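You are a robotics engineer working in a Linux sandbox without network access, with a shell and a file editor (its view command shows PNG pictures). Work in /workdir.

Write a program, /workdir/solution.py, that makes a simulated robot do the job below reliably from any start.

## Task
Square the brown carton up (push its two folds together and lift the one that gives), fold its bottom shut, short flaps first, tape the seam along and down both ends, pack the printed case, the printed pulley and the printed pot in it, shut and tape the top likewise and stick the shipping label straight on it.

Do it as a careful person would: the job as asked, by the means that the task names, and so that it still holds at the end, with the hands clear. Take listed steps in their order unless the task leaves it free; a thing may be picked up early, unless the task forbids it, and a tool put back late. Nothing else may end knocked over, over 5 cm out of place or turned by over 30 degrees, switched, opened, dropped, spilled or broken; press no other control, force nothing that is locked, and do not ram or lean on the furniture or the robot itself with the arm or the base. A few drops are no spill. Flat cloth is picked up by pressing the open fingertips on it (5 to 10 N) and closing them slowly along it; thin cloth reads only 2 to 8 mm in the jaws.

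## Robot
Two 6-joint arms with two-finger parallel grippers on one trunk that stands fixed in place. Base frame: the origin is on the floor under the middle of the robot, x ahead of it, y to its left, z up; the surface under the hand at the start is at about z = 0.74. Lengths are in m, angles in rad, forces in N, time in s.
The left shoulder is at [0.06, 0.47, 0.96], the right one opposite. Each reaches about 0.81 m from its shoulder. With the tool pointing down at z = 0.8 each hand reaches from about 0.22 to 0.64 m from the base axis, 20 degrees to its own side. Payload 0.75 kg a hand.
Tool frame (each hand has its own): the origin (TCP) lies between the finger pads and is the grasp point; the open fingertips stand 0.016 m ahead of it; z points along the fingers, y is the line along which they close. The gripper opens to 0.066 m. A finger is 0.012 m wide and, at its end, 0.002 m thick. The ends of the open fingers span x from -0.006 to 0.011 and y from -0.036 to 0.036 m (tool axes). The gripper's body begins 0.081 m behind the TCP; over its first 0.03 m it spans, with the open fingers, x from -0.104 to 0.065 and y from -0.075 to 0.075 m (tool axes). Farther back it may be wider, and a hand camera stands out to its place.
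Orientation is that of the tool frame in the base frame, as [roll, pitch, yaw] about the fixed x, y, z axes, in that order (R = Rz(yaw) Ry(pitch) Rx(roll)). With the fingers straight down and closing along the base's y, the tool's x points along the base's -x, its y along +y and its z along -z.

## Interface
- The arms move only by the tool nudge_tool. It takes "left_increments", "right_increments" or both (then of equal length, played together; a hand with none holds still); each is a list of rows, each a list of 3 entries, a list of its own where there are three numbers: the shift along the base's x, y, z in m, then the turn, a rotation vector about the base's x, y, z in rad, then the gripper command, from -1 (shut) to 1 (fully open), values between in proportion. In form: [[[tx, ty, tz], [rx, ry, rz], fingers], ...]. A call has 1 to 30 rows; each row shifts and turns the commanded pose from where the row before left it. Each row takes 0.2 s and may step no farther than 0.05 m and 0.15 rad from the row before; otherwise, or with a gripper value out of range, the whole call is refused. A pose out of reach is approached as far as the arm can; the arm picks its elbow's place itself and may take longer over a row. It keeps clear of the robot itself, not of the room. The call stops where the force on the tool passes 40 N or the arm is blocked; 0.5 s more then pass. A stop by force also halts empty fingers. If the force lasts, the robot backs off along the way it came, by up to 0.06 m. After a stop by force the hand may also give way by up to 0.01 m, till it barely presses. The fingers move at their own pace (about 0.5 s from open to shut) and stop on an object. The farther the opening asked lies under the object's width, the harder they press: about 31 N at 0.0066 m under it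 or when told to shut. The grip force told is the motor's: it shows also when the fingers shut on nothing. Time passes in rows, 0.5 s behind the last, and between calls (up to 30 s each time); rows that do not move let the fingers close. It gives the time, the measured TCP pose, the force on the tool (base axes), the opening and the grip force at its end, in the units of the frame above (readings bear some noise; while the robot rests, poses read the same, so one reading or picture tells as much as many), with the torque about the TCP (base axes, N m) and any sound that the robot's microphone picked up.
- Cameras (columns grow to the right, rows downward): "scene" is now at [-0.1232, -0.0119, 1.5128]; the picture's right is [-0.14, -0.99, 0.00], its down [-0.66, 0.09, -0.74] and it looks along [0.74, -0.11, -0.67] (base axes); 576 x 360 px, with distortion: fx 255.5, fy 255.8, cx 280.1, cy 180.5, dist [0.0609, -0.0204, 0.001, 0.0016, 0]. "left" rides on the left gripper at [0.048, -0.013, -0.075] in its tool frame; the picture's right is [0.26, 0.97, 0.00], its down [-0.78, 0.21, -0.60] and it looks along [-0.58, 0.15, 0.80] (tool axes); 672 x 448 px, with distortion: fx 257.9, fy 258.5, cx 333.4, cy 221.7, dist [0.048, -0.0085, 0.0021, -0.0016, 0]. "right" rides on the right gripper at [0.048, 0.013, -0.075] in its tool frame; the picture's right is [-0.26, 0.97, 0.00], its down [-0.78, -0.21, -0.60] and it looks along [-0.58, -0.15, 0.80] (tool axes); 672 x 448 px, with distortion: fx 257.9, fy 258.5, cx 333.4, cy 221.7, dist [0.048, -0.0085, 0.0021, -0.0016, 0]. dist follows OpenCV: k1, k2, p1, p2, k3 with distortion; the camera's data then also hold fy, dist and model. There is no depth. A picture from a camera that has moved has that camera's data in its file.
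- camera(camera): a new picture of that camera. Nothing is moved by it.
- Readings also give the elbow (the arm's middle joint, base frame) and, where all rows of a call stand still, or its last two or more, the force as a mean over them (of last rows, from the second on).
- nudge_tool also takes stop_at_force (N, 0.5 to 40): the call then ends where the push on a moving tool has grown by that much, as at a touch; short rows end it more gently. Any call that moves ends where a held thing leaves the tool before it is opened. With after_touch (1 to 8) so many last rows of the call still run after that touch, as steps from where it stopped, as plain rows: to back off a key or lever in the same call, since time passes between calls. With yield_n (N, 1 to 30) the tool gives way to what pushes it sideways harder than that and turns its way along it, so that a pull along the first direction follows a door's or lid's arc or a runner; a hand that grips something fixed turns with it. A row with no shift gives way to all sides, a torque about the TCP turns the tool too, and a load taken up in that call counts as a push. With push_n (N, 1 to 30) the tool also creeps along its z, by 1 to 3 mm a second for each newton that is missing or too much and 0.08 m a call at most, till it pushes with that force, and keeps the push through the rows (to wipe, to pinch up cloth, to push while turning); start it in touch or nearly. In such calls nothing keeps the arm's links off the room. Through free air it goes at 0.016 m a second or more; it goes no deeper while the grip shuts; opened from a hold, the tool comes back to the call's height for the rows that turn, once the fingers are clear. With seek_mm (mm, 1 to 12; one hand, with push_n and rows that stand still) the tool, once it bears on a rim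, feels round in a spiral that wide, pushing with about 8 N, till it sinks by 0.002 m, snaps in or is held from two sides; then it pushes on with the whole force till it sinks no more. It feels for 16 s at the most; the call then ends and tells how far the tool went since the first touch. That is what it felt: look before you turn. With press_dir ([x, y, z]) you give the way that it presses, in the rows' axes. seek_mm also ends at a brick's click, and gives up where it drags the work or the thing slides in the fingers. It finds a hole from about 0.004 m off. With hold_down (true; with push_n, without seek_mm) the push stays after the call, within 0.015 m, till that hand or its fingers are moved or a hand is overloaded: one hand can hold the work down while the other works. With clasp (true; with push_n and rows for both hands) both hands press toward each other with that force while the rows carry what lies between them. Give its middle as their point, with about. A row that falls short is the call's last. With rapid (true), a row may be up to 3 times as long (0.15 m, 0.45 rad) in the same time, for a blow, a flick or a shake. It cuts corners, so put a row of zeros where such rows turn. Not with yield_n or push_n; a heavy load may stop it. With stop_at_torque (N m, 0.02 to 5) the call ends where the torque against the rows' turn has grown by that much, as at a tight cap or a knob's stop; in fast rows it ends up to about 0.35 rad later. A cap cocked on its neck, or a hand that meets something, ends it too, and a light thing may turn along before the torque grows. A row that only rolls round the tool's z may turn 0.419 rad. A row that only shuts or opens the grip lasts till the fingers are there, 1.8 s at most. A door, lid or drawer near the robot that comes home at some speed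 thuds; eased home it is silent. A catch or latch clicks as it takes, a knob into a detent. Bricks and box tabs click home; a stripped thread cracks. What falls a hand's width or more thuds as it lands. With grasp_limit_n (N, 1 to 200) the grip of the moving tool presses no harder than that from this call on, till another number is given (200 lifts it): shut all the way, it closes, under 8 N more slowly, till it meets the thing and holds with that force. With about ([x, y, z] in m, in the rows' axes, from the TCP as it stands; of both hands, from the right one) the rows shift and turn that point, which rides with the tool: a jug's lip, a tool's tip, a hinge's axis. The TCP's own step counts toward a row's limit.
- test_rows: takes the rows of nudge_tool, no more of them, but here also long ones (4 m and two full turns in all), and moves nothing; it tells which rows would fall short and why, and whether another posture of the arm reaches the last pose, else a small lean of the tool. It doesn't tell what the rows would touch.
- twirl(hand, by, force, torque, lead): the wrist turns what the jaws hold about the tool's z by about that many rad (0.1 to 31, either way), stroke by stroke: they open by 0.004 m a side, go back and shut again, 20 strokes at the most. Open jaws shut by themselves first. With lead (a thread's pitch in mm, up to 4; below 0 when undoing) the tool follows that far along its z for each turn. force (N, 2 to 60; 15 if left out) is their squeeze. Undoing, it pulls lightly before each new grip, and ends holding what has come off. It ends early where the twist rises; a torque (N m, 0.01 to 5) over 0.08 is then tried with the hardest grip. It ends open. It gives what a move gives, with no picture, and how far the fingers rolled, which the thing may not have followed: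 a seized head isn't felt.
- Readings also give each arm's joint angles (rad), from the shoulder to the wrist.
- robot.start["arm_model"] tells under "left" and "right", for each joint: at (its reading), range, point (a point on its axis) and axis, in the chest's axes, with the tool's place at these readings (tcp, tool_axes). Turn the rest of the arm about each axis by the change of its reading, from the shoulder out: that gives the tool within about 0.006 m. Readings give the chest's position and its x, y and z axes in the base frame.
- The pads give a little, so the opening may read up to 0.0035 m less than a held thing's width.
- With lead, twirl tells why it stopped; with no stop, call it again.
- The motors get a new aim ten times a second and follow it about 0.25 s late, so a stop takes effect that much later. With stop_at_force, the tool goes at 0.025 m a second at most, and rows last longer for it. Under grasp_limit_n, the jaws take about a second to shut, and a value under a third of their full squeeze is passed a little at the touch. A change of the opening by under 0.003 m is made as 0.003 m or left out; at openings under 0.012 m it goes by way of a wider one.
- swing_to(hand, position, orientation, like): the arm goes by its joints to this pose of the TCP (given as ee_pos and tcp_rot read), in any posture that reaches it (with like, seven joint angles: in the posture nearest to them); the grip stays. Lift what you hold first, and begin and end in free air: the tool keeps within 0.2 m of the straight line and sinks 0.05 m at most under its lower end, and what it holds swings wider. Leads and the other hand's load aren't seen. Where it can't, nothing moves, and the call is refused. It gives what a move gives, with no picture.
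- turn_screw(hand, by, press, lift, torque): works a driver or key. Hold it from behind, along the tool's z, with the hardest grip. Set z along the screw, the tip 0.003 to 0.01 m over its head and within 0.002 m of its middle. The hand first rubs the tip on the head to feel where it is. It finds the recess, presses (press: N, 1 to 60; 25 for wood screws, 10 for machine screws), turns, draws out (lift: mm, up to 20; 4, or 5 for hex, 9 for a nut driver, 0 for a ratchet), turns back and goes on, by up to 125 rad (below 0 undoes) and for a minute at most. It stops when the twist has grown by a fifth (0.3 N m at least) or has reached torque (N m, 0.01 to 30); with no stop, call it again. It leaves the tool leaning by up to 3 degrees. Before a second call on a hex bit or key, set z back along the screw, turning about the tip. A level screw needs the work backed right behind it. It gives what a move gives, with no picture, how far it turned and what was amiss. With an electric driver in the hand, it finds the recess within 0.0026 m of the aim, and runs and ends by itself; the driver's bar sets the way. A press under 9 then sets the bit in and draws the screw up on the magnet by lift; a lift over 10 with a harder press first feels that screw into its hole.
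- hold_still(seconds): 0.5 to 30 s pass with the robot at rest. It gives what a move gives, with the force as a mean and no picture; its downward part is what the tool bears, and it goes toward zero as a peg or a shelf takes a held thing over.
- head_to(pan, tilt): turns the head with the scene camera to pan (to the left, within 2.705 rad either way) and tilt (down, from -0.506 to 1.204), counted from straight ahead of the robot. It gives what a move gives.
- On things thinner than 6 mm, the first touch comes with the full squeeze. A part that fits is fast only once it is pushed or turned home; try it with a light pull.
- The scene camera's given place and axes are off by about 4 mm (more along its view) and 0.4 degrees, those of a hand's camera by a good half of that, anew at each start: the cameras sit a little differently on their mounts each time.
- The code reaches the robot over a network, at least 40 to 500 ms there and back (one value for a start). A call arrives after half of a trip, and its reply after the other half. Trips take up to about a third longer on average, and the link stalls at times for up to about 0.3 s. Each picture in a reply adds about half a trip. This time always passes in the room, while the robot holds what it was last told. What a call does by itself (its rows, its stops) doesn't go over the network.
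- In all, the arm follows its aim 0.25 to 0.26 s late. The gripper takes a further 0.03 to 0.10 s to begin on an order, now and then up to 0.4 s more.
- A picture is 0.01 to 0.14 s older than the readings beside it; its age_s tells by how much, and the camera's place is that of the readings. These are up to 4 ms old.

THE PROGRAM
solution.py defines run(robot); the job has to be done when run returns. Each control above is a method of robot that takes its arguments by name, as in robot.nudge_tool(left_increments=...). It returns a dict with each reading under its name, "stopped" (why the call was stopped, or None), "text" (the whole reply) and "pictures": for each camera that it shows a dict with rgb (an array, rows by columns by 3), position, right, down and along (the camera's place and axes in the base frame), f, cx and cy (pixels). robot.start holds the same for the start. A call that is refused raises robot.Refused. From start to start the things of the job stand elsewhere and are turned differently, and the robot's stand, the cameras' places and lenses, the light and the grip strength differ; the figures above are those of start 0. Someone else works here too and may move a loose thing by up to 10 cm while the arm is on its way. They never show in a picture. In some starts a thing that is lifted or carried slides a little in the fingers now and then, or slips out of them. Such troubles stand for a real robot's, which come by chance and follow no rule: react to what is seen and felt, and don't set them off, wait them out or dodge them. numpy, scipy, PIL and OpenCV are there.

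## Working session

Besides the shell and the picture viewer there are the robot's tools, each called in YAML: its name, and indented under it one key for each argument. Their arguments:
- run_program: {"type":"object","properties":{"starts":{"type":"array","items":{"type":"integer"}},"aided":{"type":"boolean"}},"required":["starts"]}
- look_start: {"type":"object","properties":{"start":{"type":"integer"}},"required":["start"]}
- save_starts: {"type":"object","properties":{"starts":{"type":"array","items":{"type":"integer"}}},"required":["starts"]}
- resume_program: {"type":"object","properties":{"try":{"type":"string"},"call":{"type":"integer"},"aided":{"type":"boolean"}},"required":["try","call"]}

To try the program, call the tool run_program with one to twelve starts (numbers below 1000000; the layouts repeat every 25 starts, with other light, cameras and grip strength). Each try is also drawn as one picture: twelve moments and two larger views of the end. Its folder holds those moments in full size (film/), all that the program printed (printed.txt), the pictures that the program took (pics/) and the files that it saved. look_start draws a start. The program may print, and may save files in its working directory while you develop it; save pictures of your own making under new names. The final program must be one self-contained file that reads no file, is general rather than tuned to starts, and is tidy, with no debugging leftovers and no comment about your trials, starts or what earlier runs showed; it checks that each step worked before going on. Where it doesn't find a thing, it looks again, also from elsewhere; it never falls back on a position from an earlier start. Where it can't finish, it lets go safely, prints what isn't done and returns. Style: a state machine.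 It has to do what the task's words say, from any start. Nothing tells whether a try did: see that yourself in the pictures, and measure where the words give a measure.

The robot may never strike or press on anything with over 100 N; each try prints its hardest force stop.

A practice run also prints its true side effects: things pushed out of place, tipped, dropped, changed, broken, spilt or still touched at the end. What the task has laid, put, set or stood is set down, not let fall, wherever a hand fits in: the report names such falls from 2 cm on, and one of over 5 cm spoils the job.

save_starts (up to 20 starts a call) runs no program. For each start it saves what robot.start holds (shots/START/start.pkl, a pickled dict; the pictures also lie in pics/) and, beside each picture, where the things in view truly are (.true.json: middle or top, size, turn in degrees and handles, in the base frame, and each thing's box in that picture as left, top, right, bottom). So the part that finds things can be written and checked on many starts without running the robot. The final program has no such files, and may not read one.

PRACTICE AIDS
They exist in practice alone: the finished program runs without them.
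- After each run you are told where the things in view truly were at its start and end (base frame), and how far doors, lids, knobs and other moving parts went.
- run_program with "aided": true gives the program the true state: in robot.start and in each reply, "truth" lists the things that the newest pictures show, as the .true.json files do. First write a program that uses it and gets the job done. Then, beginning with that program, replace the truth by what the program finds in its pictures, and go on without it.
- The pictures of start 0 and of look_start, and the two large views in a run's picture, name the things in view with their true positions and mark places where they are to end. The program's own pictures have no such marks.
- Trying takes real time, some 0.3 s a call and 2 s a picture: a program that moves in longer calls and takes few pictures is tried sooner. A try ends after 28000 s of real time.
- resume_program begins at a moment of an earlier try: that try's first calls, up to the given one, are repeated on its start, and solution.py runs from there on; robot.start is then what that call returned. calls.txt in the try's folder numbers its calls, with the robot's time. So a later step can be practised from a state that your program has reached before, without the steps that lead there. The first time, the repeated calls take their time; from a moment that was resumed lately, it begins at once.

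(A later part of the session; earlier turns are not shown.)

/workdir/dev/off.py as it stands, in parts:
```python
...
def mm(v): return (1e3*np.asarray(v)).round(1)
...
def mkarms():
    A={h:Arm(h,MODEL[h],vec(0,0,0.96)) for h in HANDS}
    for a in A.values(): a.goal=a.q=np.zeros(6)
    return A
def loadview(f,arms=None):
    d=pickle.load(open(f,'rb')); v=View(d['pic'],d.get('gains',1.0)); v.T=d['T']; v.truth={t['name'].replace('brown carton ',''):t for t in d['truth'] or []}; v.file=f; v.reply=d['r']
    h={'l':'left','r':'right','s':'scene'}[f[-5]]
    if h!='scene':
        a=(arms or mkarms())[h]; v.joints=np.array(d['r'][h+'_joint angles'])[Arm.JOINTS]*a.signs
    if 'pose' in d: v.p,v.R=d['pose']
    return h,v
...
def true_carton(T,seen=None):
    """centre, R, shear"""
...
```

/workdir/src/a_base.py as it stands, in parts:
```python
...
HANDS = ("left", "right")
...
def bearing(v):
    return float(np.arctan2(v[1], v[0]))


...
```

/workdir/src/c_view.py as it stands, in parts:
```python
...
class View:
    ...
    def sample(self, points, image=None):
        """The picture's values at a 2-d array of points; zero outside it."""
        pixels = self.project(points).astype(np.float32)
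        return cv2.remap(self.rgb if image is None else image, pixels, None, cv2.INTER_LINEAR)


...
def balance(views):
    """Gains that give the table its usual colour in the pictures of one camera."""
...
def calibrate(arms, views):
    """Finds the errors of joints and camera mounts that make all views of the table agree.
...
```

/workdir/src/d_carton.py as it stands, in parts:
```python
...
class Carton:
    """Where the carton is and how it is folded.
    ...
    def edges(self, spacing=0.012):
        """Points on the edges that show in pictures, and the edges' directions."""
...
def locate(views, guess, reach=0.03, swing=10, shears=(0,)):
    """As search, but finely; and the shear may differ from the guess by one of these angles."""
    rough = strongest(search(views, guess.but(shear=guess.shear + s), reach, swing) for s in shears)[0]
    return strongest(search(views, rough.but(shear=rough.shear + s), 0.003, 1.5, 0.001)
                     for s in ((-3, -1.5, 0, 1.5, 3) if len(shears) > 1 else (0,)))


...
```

```bash
cd /workdir; cat > /tmp/t10.py <<'E'
exec(open('/workdir/dev/off.py').read())
for d in sys.argv[1:]:
    arms=mkarms(); V=[loadview(f,arms) for f in sorted(glob.glob(d+'/*_[lr].pkl'))[:16]]
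    for h in HANDS: balance([v for g,v in V if g==h])
    n=calibrate(arms,V); c,R,th=true_carton(V[-1][1].T); c0=Carton(c,bearing(R[:,0]),0,2); o=''
    for h in HANDS:
        o+='\n   '+h[0]
        for g,v in V:
            if g!=h: continue
            P=c0.edges()[0]; vis=v.sample(P[None],v.slope)[0,:,2].mean()
            if vis<0.35: o+='     .    '; continue
            f,s=locate([v],c0,0.018,2); o+=' %4d,%3d  '%tuple(mm(f.centre-c)[:2])
    print(d,n,o)
E
OMP_NUM_THREADS=1 python3 /tmp/t10.py runs/060_start*
```

```text
runs/060_start1 [542, 386] 
   l     .         .         .       -1,  0     -1,  0     -4, -2     -5, -2      3,  3  
   r    0,  1     -3, -1     -4, -1      0,  2       .       13,  0       .        6,  0  
runs/060_start11 [669, 959] 
   l     .         .         .        4,  0       .        4, -2      8,  3       .    
   r     .         .        4,  0     13, -1     11,  0       .         .        4,  0  
runs/060_start17 [518, 346] 
   l     .      -20, -5       .        5, -1     11,  0      6, -2      4,  0      8, -3  
   r   10,  2      4, -1      4,  0      7, -1      5, -1      7, -2       .        4,  1  
runs/060_start20 [1225, 765] 
   l     .         .         .        7, -5       .       10, -3      6, -4      8, -6  
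   r     .         .        6, -5      9, -6      7, -6      7, -6       .        7, -4  
runs/060_start9 [609, 605] 
   l     .         .         .        8,  0       .        3,  2      1,  3       .    
   r     .         .        1,  1     10,  7      2,  2     15,  6       .        4,  2  
```

```bash
cd /workdir; ls; wc -l src/* dev/*; cat dev/build.sh; cat src/a_base.py src/b_arm.py
```

```text
__pycache__
dev
pics
runs
shots
solution.py
src
start0
    88 src/a_base.py
   279 src/b_arm.py
   137 src/c_view.py
   154 src/d_carton.py
   109 src/e_things.py
    41 src/f_room.py
    83 src/g_paths.py
   158 src/h_job.py
   387 dev/L.pkl
    16 dev/an1.py
    12 dev/an2.py
    67 dev/an3.py
    13 dev/an4.py
    18 dev/an5.py
    34 dev/an6.py
    31 dev/an7.py
    16 dev/an8.py
     2 dev/build.sh
    12 dev/crop.py
    44 dev/dry.py
    43 dev/geo.py
    89 dev/hooks.py
    34 dev/kin.py
    26 dev/lay.py
    10 dev/lib0.py
    17 dev/mont.py
    50 dev/off.py
   194 dev/st.py
     5 dev/vcat.py
    21 dev/vis0.py
   179 dev/xlib.py
  2369 total
#!/bin/bash
cd /workdir; cat src/*.py dev/hooks.py "$@" > solution.py; python3 -m py_compile solution.py
"""Squares up a flat carton, tapes its bottom, packs three parts, tapes its top and labels it."""
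import itertools

import cv2
import numpy as np
from scipy import ndimage, optimize
from scipy.spatial.transform import Rotation

X, Y, Z = np.eye(3)
LEVEL = np.array([1.0, 1.0, 0.0])
HANDS = ("left", "right")
TABLE = 0.74
TIP = np.array([0.004, 0.0, 0.016])     # middle of the fingertips' ends, tool frame
rad, deg, norm = np.radians, np.degrees, np.linalg.norm


class Failed(Exception):
    """A step did not have the result it should have."""


# ---------------------------------------------------------------- geometry

def vec(*values):
    return np.array(values, float)


def unit(v):
    return np.asarray(v, float) / norm(v)


def heading(angle):
    return vec(np.cos(angle), np.sin(angle), 0)


def bearing(v):
    return float(np.arctan2(v[1], v[0]))


def wrap(angle, period=2 * np.pi):
    return (angle + period / 2) % period - period / 2


def spin(rotvec):
    return cv2.Rodrigues(np.asarray(rotvec, float))[0]


def turn(axis, angle):
    return spin(unit(axis) * angle)


def rotvec(R):
    return Rotation.from_matrix(R).as_rotvec()


def axes(z, x):
    """Rotation with this z axis, and its x axis as near to x as can be."""
    z = unit(z)
    x = unit(x - z * (x @ z))
    return np.column_stack([x, np.cross(z, x), z])


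def tilted(way, degrees):
    """Tool leaning from straight down toward a level direction, camera underneath."""
    a = rad(degrees)
    return axes(way * np.sin(a) - Z * np.cos(a), -way * np.cos(a) - Z * np.sin(a))


def tip_at(point, R, tip=TIP):
    """Tool pose that puts a point of the tool at a point of the room."""
    return point - R @ tip, R


def shifted(pose, by):
    return pose[0] + by, pose[1]


def between(a, b, f):
    return a[0] + (b[0] - a[0]) * f, spin(rotvec(b[1] @ a[1].T) * f) @ a[1]


def about_y(a):
    c, s = np.cos(a), np.sin(a)
    return np.array([[c, 0, s], [0, 1, 0], [-s, 0, c]])


def about_z(a):
    c, s = np.cos(a), np.sin(a)
    return np.array([[c, -s, 0], [s, c, 0], [0, 0, 1]])


# ---------------------------------------------------------------- arms

class Arm:
    """Kinematics of one arm, and the allowance that its soft, sticky joints need.

    Joint angles are counted about +z, +y, +y, +z, +y, +z of the upright arm.
    """
    JOINTS = [0, 1, 3, 4, 5, 6]
    FRICTION = vec(0.0033, 0.017, 0.008, 0.0038, 0.0055, 0.004)     # rad that a joint trails
    SAG = vec(0, 0.045, 0.015, 0.05, 0.02, 0)                       # rad for each metre of lever
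    GIVE = vec(0, 0.005, 0.005, 0.03, 0.02, 0)                      # rad for each N m of load

    def __init__(self, name, model, chest):
        self.name = name
        mirror = np.sign(model["axis"][0][2])
        self.signs = vec(mirror, 1, 1, mirror, 1, mirror)
        self.limits = np.sort(np.array(model["range"])[self.JOINTS] * self.signs[:, None])
        points = np.array(model["point"])[self.JOINTS] + chest
        self.shoulder = points[1]
        upper = points[2] - points[1]
        self.upper = norm(upper)
        self.crook = np.arctan2(norm(upper[:2]), upper[2]) - model["at"][1]
        self.fore = norm(points[4] - points[2])
        self.hand = norm(np.array(model["tcp"]) + chest - points[4])
        self.goal = self.q = self.sent = None       # wanted joints, reached joints, commanded pose
        self.way = np.zeros(6)                      # last direction of each joint
        self.trim = np.zeros(6)
        self.offset = np.zeros(6)                   # true joints less read joints
        self.mount = np.zeros(6)                    # shift and turn of the hand's camera
        self.load = 0.0
        self.grip = 1.0

    def chain(self, q):
        """Tool pose, and the 6 x 6 Jacobian about the TCP."""
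        base = about_z(q[0])
        elbow = self.shoulder + base @ about_y(q[1] + self.crook)[:, 2] * self.upper
        fore = base @ about_y(q[1] + q[2])
        wrist = elbow + fore[:, 2] * self.fore
        rolled = fore @ about_z(q[3])
        R = rolled @ about_y(q[4]) @ about_z(q[5])
        p = wrist + R[:, 2] * self.hand
        lines = np.array([Z, base[:, 1], base[:, 1], fore[:, 2], rolled[:, 1], R[:, 2]])
        points = np.array([self.shoulder, self.shoulder, elbow, wrist, wrist, wrist])
        return (p, R), np.vstack([np.cross(lines, p - points).T, lines.T])

    def pose(self, q=None):
        return self.chain(self.goal if q is None else q)[0]

    def solve(self, pose, bend):
        """Joints for a pose with the wrist bent to this side, or None if it is out of reach."""
        p, R = pose
        d = p - R[:, 2] * self.hand - self.shoulder
        cos = (d @ d - self.upper ** 2 - self.fore ** 2) / (2 * self.upper * self.fore)
        if abs(cos) >= 1:
            return None
        e = np.arccos(cos)
        q0 = np.arctan2(d[1], d[0])
        lift = np.arctan2(np.hypot(d[0], d[1]), d[2])
        lift -= np.arctan2(self.fore * np.sin(e), self.upper + self.fore * cos)
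        M = (about_z(q0) @ about_y(lift + e)).T @ R
        return vec(q0, lift - self.crook, e + self.crook,
                   np.arctan2(bend * M[1, 2], bend * M[0, 2]),
                   bend * np.arccos(np.clip(M[2, 2], -1, 1)),
                   np.arctan2(bend * M[2, 1], -bend * M[2, 0]))

    def follow(self, poses, q):
        """Joints along a dense path that begins at q, or None."""
        path = []
        for pose in poses:
            new = self.solve(pose, np.sign(q[4]))
            if new is None:
                return None
            q = q + wrap(new - q)
            path.append(q)

    def margin(self, path):
        """Least distance (rad) of joints from their limits, a straight elbow and a straight wrist."""
        if path is None:
            return -1.0
        path = np.atleast_2d(path)
        return min((path - self.limits[:, 0]).min(), (self.limits[:, 1] - path).min(),
                   path[:, 2].min() - self.crook - 0.3, np.abs(path[:, 4]).min() - 0.1)

    def camera(self, view, offset, mount):
        """Where the hand's camera was for a picture, given the errors of the joints and its mount."""
        (p0, R0), (p, R) = self.pose(view.joints), self.pose(view.joints + offset)
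        return (p + R @ (R0.T @ (view.given[0] - p0) + mount[:3]),
                R @ spin(mount[3:]) @ R0.T @ view.given[1])

    def command(self, q, last):
        """The pose to command so that the arm, coming from `last`, gets to q."""
        self.way = np.clip(self.way + (q - last) / 0.003, -1, 1)
        lever = self.chain(q)[1][2]
        q = q + self.FRICTION * self.way + (self.SAG + self.GIVE * self.load) * lever + self.trim
        return self.pose(np.clip(q - self.offset, self.limits[:, 0] + 0.005, self.limits[:, 1] - 0.005))


def densify(poses, step=0.03, angle=0.12):
    dense = [poses[0]]
    for a, b in zip(poses, poses[1:]):
        n = int(max(norm(b[0] - a[0]) / step, norm(rotvec(b[1] @ a[1].T)) / angle)) + 1
        dense += [between(a, b, (i + 1) / n) for i in range(n)]
    return dense


class Body:
    """Moves the two arms and keeps the newest readings."""

    def __init__(self, robot):
        self.robot = robot
        chest = np.array(robot.start["chest position"], float)
        self.arms = {h: Arm(h, robot.start["arm_model"][h], chest) for h in HANDS}
        self.heard = []
        self.gains = {}                             # colour balance of each camera
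        self.head = None                            # corrected pose of the head's camera
        self.take(robot.start)
        for arm in self.arms.values():
            arm.goal, arm.sent = arm.q, arm.pose(arm.q)

    def take(self, reply):
        self.reply = {k: v for k, v in reply.items() if k != "pictures"}
        for h, arm in self.arms.items():
            arm.q = np.array(reply[h + "_joint angles"])[Arm.JOINTS] * arm.signs + arm.offset
        for line in reply["text"].splitlines():
            if line.startswith("heard:"):
                self.heard += [word.strip() for word in line[6:].split(",")]

    def where(self, hand):
        return self.arms[hand].pose(self.arms[hand].q)

    def goal(self, hand):
        return self.arms[hand].pose()

    def lag(self, hand):
        """How far the fingertips stand off the place they were sent to."""
        (p, R), (p0, R0) = self.where(hand), self.goal(hand)
        return p + R @ TIP - p0 - R0 @ TIP

    def width(self, hand):
        return self.reply[hand + "_gripper_width"]

    def force(self, hand):
        return np.array(self.reply[hand + "_ft_force"])

    def play(self, paths, grip=None, **options):
        """Runs joint paths, one row each 0.2 s. A shorter path waits at its end."""
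        for h, value in (grip or {}).items():
            self.arms[h].grip = value
            paths.setdefault(h, [self.arms[h].goal])
        count = max(len(path) for path in paths.values())
        rows = {h: [] for h in paths}
        for i in range(count):
            steps = {}
            for h, path in paths.items():
                arm = self.arms[h]
                q = path[min(i, len(path) - 1)]
                aim = arm.command(q, arm.goal)
                steps[h] = aim[0] - arm.sent[0], rotvec(aim[1] @ arm.sent[1].T)
                arm.goal, arm.sent = q, aim
            n = int(max(max(norm(d) / 0.049, norm(a) / 0.148) for d, a in steps.values())) + 1
            for h, (d, a) in steps.items():
                rows[h] += [[(d / n).tolist(), (a / n).tolist(), float(self.arms[h].grip)]] * n
        for i in range(0, len(rows[h]), 30):
            self.take(self.robot.nudge_tool(
                **{h + "_increments": r[i:i + 30] for h, r in rows.items()}, **options))
            if self.reply["stopped"] or "out of reach" in self.reply["text"]:
                for h in paths:
                    arm = self.arms[h]
                    arm.goal, arm.sent, arm.way = arm.q, arm.pose(arm.q - arm.offset), np.zeros(6)
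                raise Failed("an arm was stopped: %s" % (self.reply["stopped"] or "out of reach"))

    def move(self, left=None, right=None, step=0.03, angle=0.11, grip=None, **options):
        """Straight lines through poses; the hands reach their nth poses together."""
        ways = {h: [w] if isinstance(w, tuple) else list(w)
                for h, w in zip(HANDS, (left, right)) if w is not None}
        last = {h: self.goal(h) for h in ways}
        dense = {h: [] for h in ways}
        for k in range(max(map(len, ways.values()), default=0)):
            aim = {h: w[min(k, len(w) - 1)] for h, w in ways.items()}
            n = int(max(max(norm(aim[h][0] - last[h][0]) / step,
                            norm(rotvec(aim[h][1] @ last[h][1].T)) / angle) for h in ways)) + 1
            for h in ways:
                dense[h] += [between(last[h], aim[h], (i + 1) / n) for i in range(n)]
            last = aim
        paths = {h: self.arms[h].follow(dense[h], self.arms[h].goal) for h in ways}
        for h, path in paths.items():
            if self.arms[h].margin(path) < -0.05:
                raise Failed("the %s arm cannot follow its path" % h)
        self.play(paths, grip, **options)

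    def shift(self, hand, by, **options):
        self.move(**{hand: shifted(self.goal(hand), by)}, **options)

    def grip(self, **values):
        self.play({}, values)

    def settle(self, *hands, tolerance=0.002):
        """In free air: learns what the arms still lack, and makes it up."""
        for _ in range(3):
            for h in hands:
                arm = self.arms[h]
                arm.trim = np.clip(arm.trim + 0.8 * (arm.goal - arm.q), -0.08, 0.08)
            off = [h for h in hands if norm(self.lag(h)) > tolerance]
            if not off:
                return
            for h in off:
                arm = self.arms[h]
                error = arm.goal - arm.q
                arm.way = np.where(np.abs(error) > 0.003, np.sign(error), arm.way)
            self.play({h: [self.arms[h].goal] for h in off})

    def swing(self, hand, q):
        """By the robot's own planner; the only way to bend the wrist to its other side."""
        arm = self.arms[hand]
        p, R = arm.pose(q - arm.offset)
        way = np.sign(q - arm.q)
        self.take(self.robot.swing_to(
            hand=hand, position=p.tolist(), orientation=Rotation.from_matrix(R).as_euler("xyz").tolist(),
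            like=np.insert(q * arm.signs, 2, 0).tolist()))
        arm.goal, arm.sent, arm.way = q, (p, R), way
        if np.abs(arm.q - q).max() > 0.3:
            raise Failed("the %s arm did not reach its posture" % hand)

    def best_posture(self, hand, poses):
        """The joints at the first pose from which the whole path can be followed best, with their margin."""
        arm = self.arms[hand]
        dense, best = densify(poses, 0.06, 0.25), (-np.inf, -1.0, None)
        for bend in (1, -1):
            q = arm.solve(dense[0], bend)
            margin = arm.margin(None if q is None else arm.follow(dense, q))
            if margin > -0.05:
                best = max(best, (min(margin, 0.2) + 0.1 * (bend * arm.goal[4] > 0), margin, q), key=lambda b: b[0])
        return best[1:]

    def posture(self, hand, poses):
        q = self.best_posture(hand, poses)[1]
        if q is None:
            raise Failed("the %s arm cannot reach there" % hand)
        return q

    def route(self, hand, q):
        """Joint path to q: the fingertips go straight while the wrist joints turn evenly."""
        arm = self.arms[hand]
        q0, p0, p1 = arm.goal, arm.pose()[0], arm.pose(q)[0]
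        n = int(max(np.abs(q - q0)[3:].sum() / 0.2, np.abs(q - q0).max() / 0.11, norm(p1 - p0) / 0.04)) + 2
        path = []
        for f in np.arange(1, n + 1) / n:
            now = q0 + (q - q0) * f
            for _ in range(4):
                (p, _), J = arm.chain(now)
                J = J[:3, :3]
                now[:3] += J.T @ np.linalg.solve(J @ J.T + 1e-3 * np.eye(3), p0 + (p1 - p0) * f - p)
                now[2] = max(now[2], min(q0[2], q[2], 0.7))
            path.append(now)
        return path

    def go(self, grip=None, **targets):
        """Through free air to joint postures, or to the beginning of paths."""
        paths = {}
        for h, target in targets.items():
            q = target if isinstance(target, np.ndarray) else self.posture(
                h, [target] if isinstance(target, tuple) else target)
            if q[4] * self.arms[h].goal[4] < 0:
                self.swing(h, q)
            paths[h] = self.route(h, q)
        self.play(paths, grip)

    def picture(self, camera):
        view = View(self.robot.camera(camera=camera)["pictures"][camera], self.gains.get(camera, 1.0))
        if camera in HANDS:
            arm = self.arms[camera]
            view.joints = arm.q - arm.offset
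            view.p, view.R = arm.camera(view, arm.offset, arm.mount)
        elif self.head is not None:
            view.p, view.R = self.head
        return view
```

```bash
cd /workdir; cat src/c_view.py src/d_carton.py
```

```text
# ---------------------------------------------------------------- cameras

class View:
    """An undistorted picture and the pose of its camera."""

    def __init__(self, picture, gains=1.0):
        self.p = np.array(picture["position"], float)
        self.R = Rotation.from_matrix(
            np.column_stack([picture["right"], picture["down"], picture["along"]])).as_matrix()
        self.given = self.p, self.R
        self.focal = vec(picture["f"], picture.get("fy", picture["f"]))
        self.centre = vec(picture["cx"], picture["cy"])
        K = np.eye(3)
        K[:2, :2], K[:2, 2] = np.diag(self.focal), self.centre
        self.raw = cv2.undistort(np.ascontiguousarray(picture["rgb"]), K,
                                 np.array(picture.get("dist", np.zeros(5)), float))
        self.joints = None
        self.develop(gains)

    def develop(self, gains):
        """Takes out the camera's brightness and colour cast, and finds the edges."""
        self.rgb = np.clip(self.raw * gains, 0, 255).astype(np.uint8)
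        self.hsv = cv2.cvtColor(self.rgb, cv2.COLOR_RGB2HSV)
        smooth = cv2.GaussianBlur(self.rgb.astype(np.float32), (0, 0), 0.8) + 8
        # the robot is dark and grey, and so is whatever the picture does not cover
        self.dark = (smooth[..., 0] < 1.3 * smooth[..., 2]) & (smooth.max(2) < 95)
        shade = np.log(smooth @ vec(0.25, 0.35, 0.4).astype(np.float32))
        self.slope = np.dstack([cv2.Sobel(shade, cv2.CV_32F, *order) / 4 for order in ((1, 0), (0, 1))]
                               + [np.ones_like(shade)])
        self.slope[ndimage.binary_dilation(self.dark, iterations=2, border_value=1)] = 0

    def project(self, points):
        local = (points - self.p) @ self.R
        return local[..., :2] / np.maximum(local[..., 2:], 1e-3) * self.focal + self.centre

    def rays(self, pixels):
        flat = (np.asarray(pixels, float) - self.centre) / self.focal
        return np.concatenate([flat, np.ones(flat.shape[:-1] + (1,))], -1) @ self.R.T

    def on_plane(self, pixels, point, normal=Z):
        rays = self.rays(pixels)
        return self.p + rays * ((point - self.p) @ normal / (rays @ normal))[..., None]

    def sample(self, points, image=None):
        """The picture's values at a 2-d array of points; zero outside it."""
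        pixels = self.project(points).astype(np.float32)
        return cv2.remap(self.rgb if image is None else image, pixels, None, cv2.INTER_LINEAR)


def grid(origin, first, second, sizes, step):
    """Points on a plane; the array's rows run along the first axis."""
    a, b = (np.arange(-size / 2, size / 2, step) for size in sizes)
    return origin + a[:, None, None] * first + b[None, :, None] * second


def balance(views):
    """Gains that give the table its usual colour in the pictures of one camera."""
    points = grid(vec(0.48, 0, TABLE), X, Y, (0.36, 0.9), 0.01)
    rgb = np.vstack([view.sample(points, view.raw).reshape(-1, 3) for view in views]).astype(float)
    gains = vec(200, 168, 126) / np.percentile(rgb[(rgb[:, 0] > 1.15 * rgb[:, 2]) & (rgb[:, 0] > 70)], 70, axis=0)
    for view in views:
        view.develop(gains)
    return gains


def grain_marks(view):
    """Marks in the table's grain: their places as seen from this view, and what they look like."""
    points = grid(vec(0.52, 0, TABLE), X, Y, (0.66, 1.4), 0.001)
    grey = cv2.cvtColor(view.sample(points), cv2.COLOR_RGB2GRAY)
    usable = (grey > 70) & (norm(points - view.p, axis=2) < 0.6)
    keys, looks = cv2.SIFT_create(1500, contrastThreshold=0.01).detectAndCompute(
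        grey, cv2.erode(usable.astype(np.uint8), np.ones((13, 13))))
    pixels = np.array([key.pt[::-1] for key in keys]).reshape(-1, 2)
    return points[0, 0] + 0.001 * np.pad(pixels, ((0, 0), (0, 1))), looks


def shared_marks(a, b):
    """Places of the marks that two views have in common, as each of them sees them."""
    near = (np.abs(a[0][:, None, 0] - b[0][:, 0]) < 0.07) & (np.abs(a[0][:, None, 1] - b[0][:, 1]) < 0.07)
    if near.sum() < 1000:
        return None
    pairs = [(m[0].queryIdx, m[0].trainIdx)
             for m in cv2.BFMatcher().knnMatch(a[1], b[1], 2, mask=near.astype(np.uint8))
             if len(m) == 2 and m[0].distance < 0.75 * m[1].distance]
    if len(pairs) < 15:
        return None
    first, second = (marks[0][list(index)] for marks, index in zip((a, b), zip(*pairs)))
    good = cv2.findHomography(first[:, :2], second[:, :2], cv2.RANSAC, 0.001)[1]
    if good is None or good.sum() < 12:
        return None
    good = np.flatnonzero(good)
    good = good[np.linspace(0, len(good) - 1, min(len(good), 40)).astype(int)]
    return first[good], second[good]


def calibrate(arms, views):
    """Finds the errors of joints and camera mounts that make all views of the table agree.

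    views is a list of (hand, View). Returns the numbers of agreeing marks for the two hands.
    """
    marks = [grain_marks(view) for _, view in views]
    index, rays = [], []
    for i, j in itertools.combinations(range(len(views)), 2):
        shared = shared_marks(marks[i], marks[j])
        if shared:
            index += [(i, j)] * len(shared[0])
            rays.append(np.stack([(points - views[k][1].p) @ views[k][1].R
                                  for k, points in zip((i, j), shared)], 1))
    if not rays:
        return [0, 0]
    index, rays = np.array(index), np.vstack(rays)
    spread = np.tile([0.005, 0.003, 0.003] + [0.04] * 3 + [0.0025] * 3 + [0.005] * 3, 2)
    heights = np.array([view.p[2] for _, view in views])[index].sum(1) - 2 * TABLE

    def errors(x):
        x = dict(zip(HANDS, (x * spread).reshape(2, 12)))
        p, R = map(np.array, zip(*(arms[h].camera(view, x[h][:6], x[h][6:]) for h, view in views)))
        p, d = p[index], np.einsum("nkij,nkj->nki", R[index], rays)
        hits = p[..., :2] + d[..., :2] * (TABLE - p[..., 2:]) / d[..., 2:]
        return (hits[:, 0] - hits[:, 1]) * (heights / (p[..., 2].sum(1) - 2 * TABLE))[:, None]

    x = np.zeros(24)
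    for tolerance in (0.03, 0.01, 0.004, 0.002, 0.002, 0.002):
        e = errors(x)
        J = np.array([(errors(x + 1e-4 * dx) - e).ravel() / 1e-4 for dx in np.eye(24)])
        weight = np.repeat(1 / (1 + (norm(e, axis=1) / tolerance) ** 2), 2) / 0.004 ** 2
        x -= np.linalg.solve((J * weight) @ J.T + np.eye(24), (J * weight) @ e.ravel() + x)
    for h, found in zip(HANDS, (x * spread).reshape(2, 12)):
        arm = arms[h]
        arm.goal, arm.q = arm.goal + found[:6] - arm.offset, arm.q + found[:6] - arm.offset
        arm.offset, arm.mount = found[:6], found[6:]
    for h, view in views:
        view.p, view.R = arms[h].camera(view, arms[h].offset, arms[h].mount)
    agreeing = index[norm(errors(x), axis=1) < 0.003]
    return [sum(views[i][0] == h for i in agreeing.ravel()) for h in HANDS]


# ---------------------------------------------------------------- the carton

class Carton:
    """Where the carton is and how it is folded.

    Its axes: u along its length, v from bottom to top, w from the front wall to the back wall.
    `shear` is the angle between the walls; `flaps` holds how far the short and the long flaps
    are folded in, at the bottom and at the top.
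    """
    LENGTH, WIDTH, BOARD = 0.22, 0.15, 0.0035       # inside, and the board's thickness
    SHORT_HINGE, LONG_HINGE, FLAP = 0.0465, 0.0505, 0.0755

    def __init__(self, place, yaw, up, shear=90, flaps=((0, 0), (0, 0))):
        """up: 0 lying on its front wall, -1 bottom up, 1 top up."""
        self.yaw, self.up, self.shear, self.flaps = yaw, up, shear, flaps
        self.u = heading(yaw)
        self.n = np.cross(Z, self.u)
        self.v = up * Z if up else self.n
        self.w = np.cross(self.u, self.v)
        self.R = np.column_stack([self.u, self.v, self.w])
        if not up:
            height = self.WIDTH / 2 * np.sin(rad(shear)) + self.BOARD
        else:
            height = self.LONG_HINGE + (self.BOARD if flaps[up < 0][1] > 45 else self.FLAP)
        self.centre = vec(place[0], place[1], TABLE + height)
        self.foot = vec(place[0], place[1], TABLE)
        self.lid = self.centre + (self.LONG_HINGE + self.BOARD) * Z

    def but(self, **changes):
        return Carton(**{**dict(place=self.centre, yaw=self.yaw, up=self.up, shear=self.shear,
                                flaps=self.flaps), **changes})

    def folded(self, short, long):
        """The same carton with the flaps of its upper end folded so far."""
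        flaps = list(self.flaps)
        flaps[self.up > 0] = short, long
        return self.but(flaps=tuple(flaps))

    def panels(self):
        """Outer faces of walls and flaps, each as a corner, two sides and whether it is a flap."""
        rise = self.u * np.cos(rad(self.shear)) + self.w * np.sin(rad(self.shear))
        corner = self.centre - self.LENGTH / 2 * self.u - self.WIDTH / 2 * rise
        panels = []
        for k, side in enumerate((self.LENGTH * self.u, self.WIDTH * rise,
                                  -self.LENGTH * self.u, -self.WIDTH * rise)):
            along = unit(side)
            out = np.cross(self.v, along)
            hinge = (self.LONG_HINGE, self.SHORT_HINGE)[k % 2]
            panels.append((corner + self.BOARD * out - hinge * self.v, side, 2 * hinge * self.v, False))
            for end, angles in zip((-self.v, self.v), self.flaps):
                a = rad(angles[1 - k % 2])
                face = out * np.cos(a) + end * np.sin(a)
                panels.append((corner + hinge * end + self.BOARD * face + 0.003 * along, side - 0.006 * along,
                               self.FLAP * (end * np.cos(a) - out * np.sin(a)), True))
            corner = corner + side
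        return panels

    def edges(self, spacing=0.012):
        """Points on the edges that show in pictures, and the edges' directions."""
        points, directions = [], []
        for corner, a, b, flap in self.panels():
            lines = [(corner, b), (corner + a, b)]
            if flap:
                lines.append((corner + b, a))
                if abs(unit(b) @ self.v) < 0.8:
                    lines.append((corner, a))
            for start, side in lines:
                count = int(norm(side) / spacing)
                points.append(start + np.outer((np.arange(count) + 0.5) / count, side))
                directions.append(np.tile(unit(side), (count, 1)))
        return np.vstack(points), np.vstack(directions)

    def outline(self):
        """Points round the carton where it meets the table."""
        half = (self.LENGTH / 2 + self.WIDTH / 2 * abs(np.cos(rad(self.shear))) + self.BOARD,
                self.WIDTH / 2 + self.BOARD if self.up else self.LONG_HINGE + self.FLAP)
        line, ends = np.linspace(-1, 1, 9), np.repeat([-1, 1], 9)
        ring = np.vstack([np.column_stack([np.tile(line, 2), ends]), np.column_stack([ends, np.tile(line, 2)])])
        return self.foot + ring * half @ np.array([self.u, self.n])

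    def hides(self, points, eye):
        hidden = np.zeros(len(points), bool)
        sight = eye - points
        for corner, a, b, _ in self.panels():
            normal = unit(np.cross(a, b))
            f = (corner - points) @ normal / (sight @ normal + 1e-9)
            hit = points + f[:, None] * sight - corner
            hidden |= ((f * norm(sight, axis=1) > 0.002) & (f < 1)
                       & (np.abs(hit @ unit(a) - norm(a) / 2) < norm(a) / 2 + 0.002)
                       & (np.abs(hit @ unit(b) - norm(b) / 2) < norm(b) / 2 - 0.001))
        return hidden


def support(views, carton, shifts=np.zeros((1, 3)), spacing=0.012):
    """How strongly the pictures show the carton's edges, for each shift of the carton."""
    points, directions = carton.edges(spacing)
    total, count = 0.0, 0.0
    for view in views:
        seen = ~carton.hides(points, view.p) & ((points - view.p) @ view.R[:, 2] > 0.05)
        if not seen.any():
            continue
        along = view.project(points[seen] + 0.001 * directions[seen]) - view.project(points[seen])
        along /= norm(along, axis=1, keepdims=True) + 1e-9
        slope = view.sample(points[seen] + shifts[:, None], view.slope)
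        across = np.abs(slope[..., 0] * along[:, 1] - slope[..., 1] * along[:, 0])
        askew = np.abs(slope[..., 0] * along[:, 0] + slope[..., 1] * along[:, 1])
        clear = np.maximum(across - askew, 0)
        total += (clear / (clear + 0.08) + 0.2 * (1 - slope[..., 2])).sum(1)
        count += seen.sum()
    return total / max(count, 1)


def search(views, guess, reach, swing, step=0.003, spacing=0.012):
    """The carton near a guess, within so many metres and degrees; and its support."""
    shifts = grid(np.zeros(3), X, Y, np.broadcast_to(2 * np.array(reach) + 1e-6, 2), step).reshape(-1, 3)
    best = (-1, guess)
    for angle in np.arange(-rad(swing), rad(swing) + 1e-6, step / 0.13):
        carton = guess.but(yaw=guess.yaw + angle)
        scores = support(views, carton, shifts, spacing)
        if scores.max() > best[0]:
            best = scores.max(), carton.but(place=carton.centre + shifts[scores.argmax()])
    return best[::-1]


def strongest(found):
    return max(found, key=lambda pair: pair[1])


def locate(views, guess, reach=0.03, swing=10, shears=(0,)):
    """As search, but finely; and the shear may differ from the guess by one of these angles."""
    rough = strongest(search(views, guess.but(shear=guess.shear + s), reach, swing) for s in shears)[0]
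    return strongest(search(views, rough.but(shear=rough.shear + s), 0.003, 1.5, 0.001)
                     for s in ((-3, -1.5, 0, 1.5, 3) if len(shears) > 1 else (0,)))


def find_flat_carton(view):
    """The flat carton: a plain brown oblong on the grained table. Its slots tell which way round it lies."""
    step = 0.005
    points = grid(vec(0.48, 0, TABLE + 0.01), X, Y, (0.8, 1.1), step)
    shade = np.log(view.sample(points).astype(np.float32) + 8)
    grain = np.abs(cv2.Laplacian(shade[..., 2], cv2.CV_32F))
    brown = (shade[..., 0] - shade[..., 2] > 0.3) & (shade[..., 0] > np.log(80))
    tint = shade[..., 0] - 2 * shade[..., 2]
    likely = brown * (np.clip(1 - grain / 0.06, 0, 1) + np.clip((tint - np.median(tint[brown])) / 0.2, -1, 1))
    cells, best = grid(np.zeros(3), X, Y, (0.505, 0.505), step) + step / 2, (-np.inf,)
    for yaw in np.arange(0, np.pi, rad(3)):
        outside = (np.abs(cells @ about_z(yaw)) - (0.185, 0.126, 1)).max(2)
        scores = cv2.filter2D(likely, -1, 1.0 * (outside < 0) - 0.7 * (np.abs(outside - 0.015) < 0.015),
                              borderType=cv2.BORDER_CONSTANT)
        if scores.max() > best[0]:
            best = scores.max(), points.reshape(-1, 3)[scores.argmax()], yaw
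    return strongest(locate([view], Carton(best[1], yaw, 0, 2), 0.03, 8) for yaw in (best[2], best[2] - np.pi))
```

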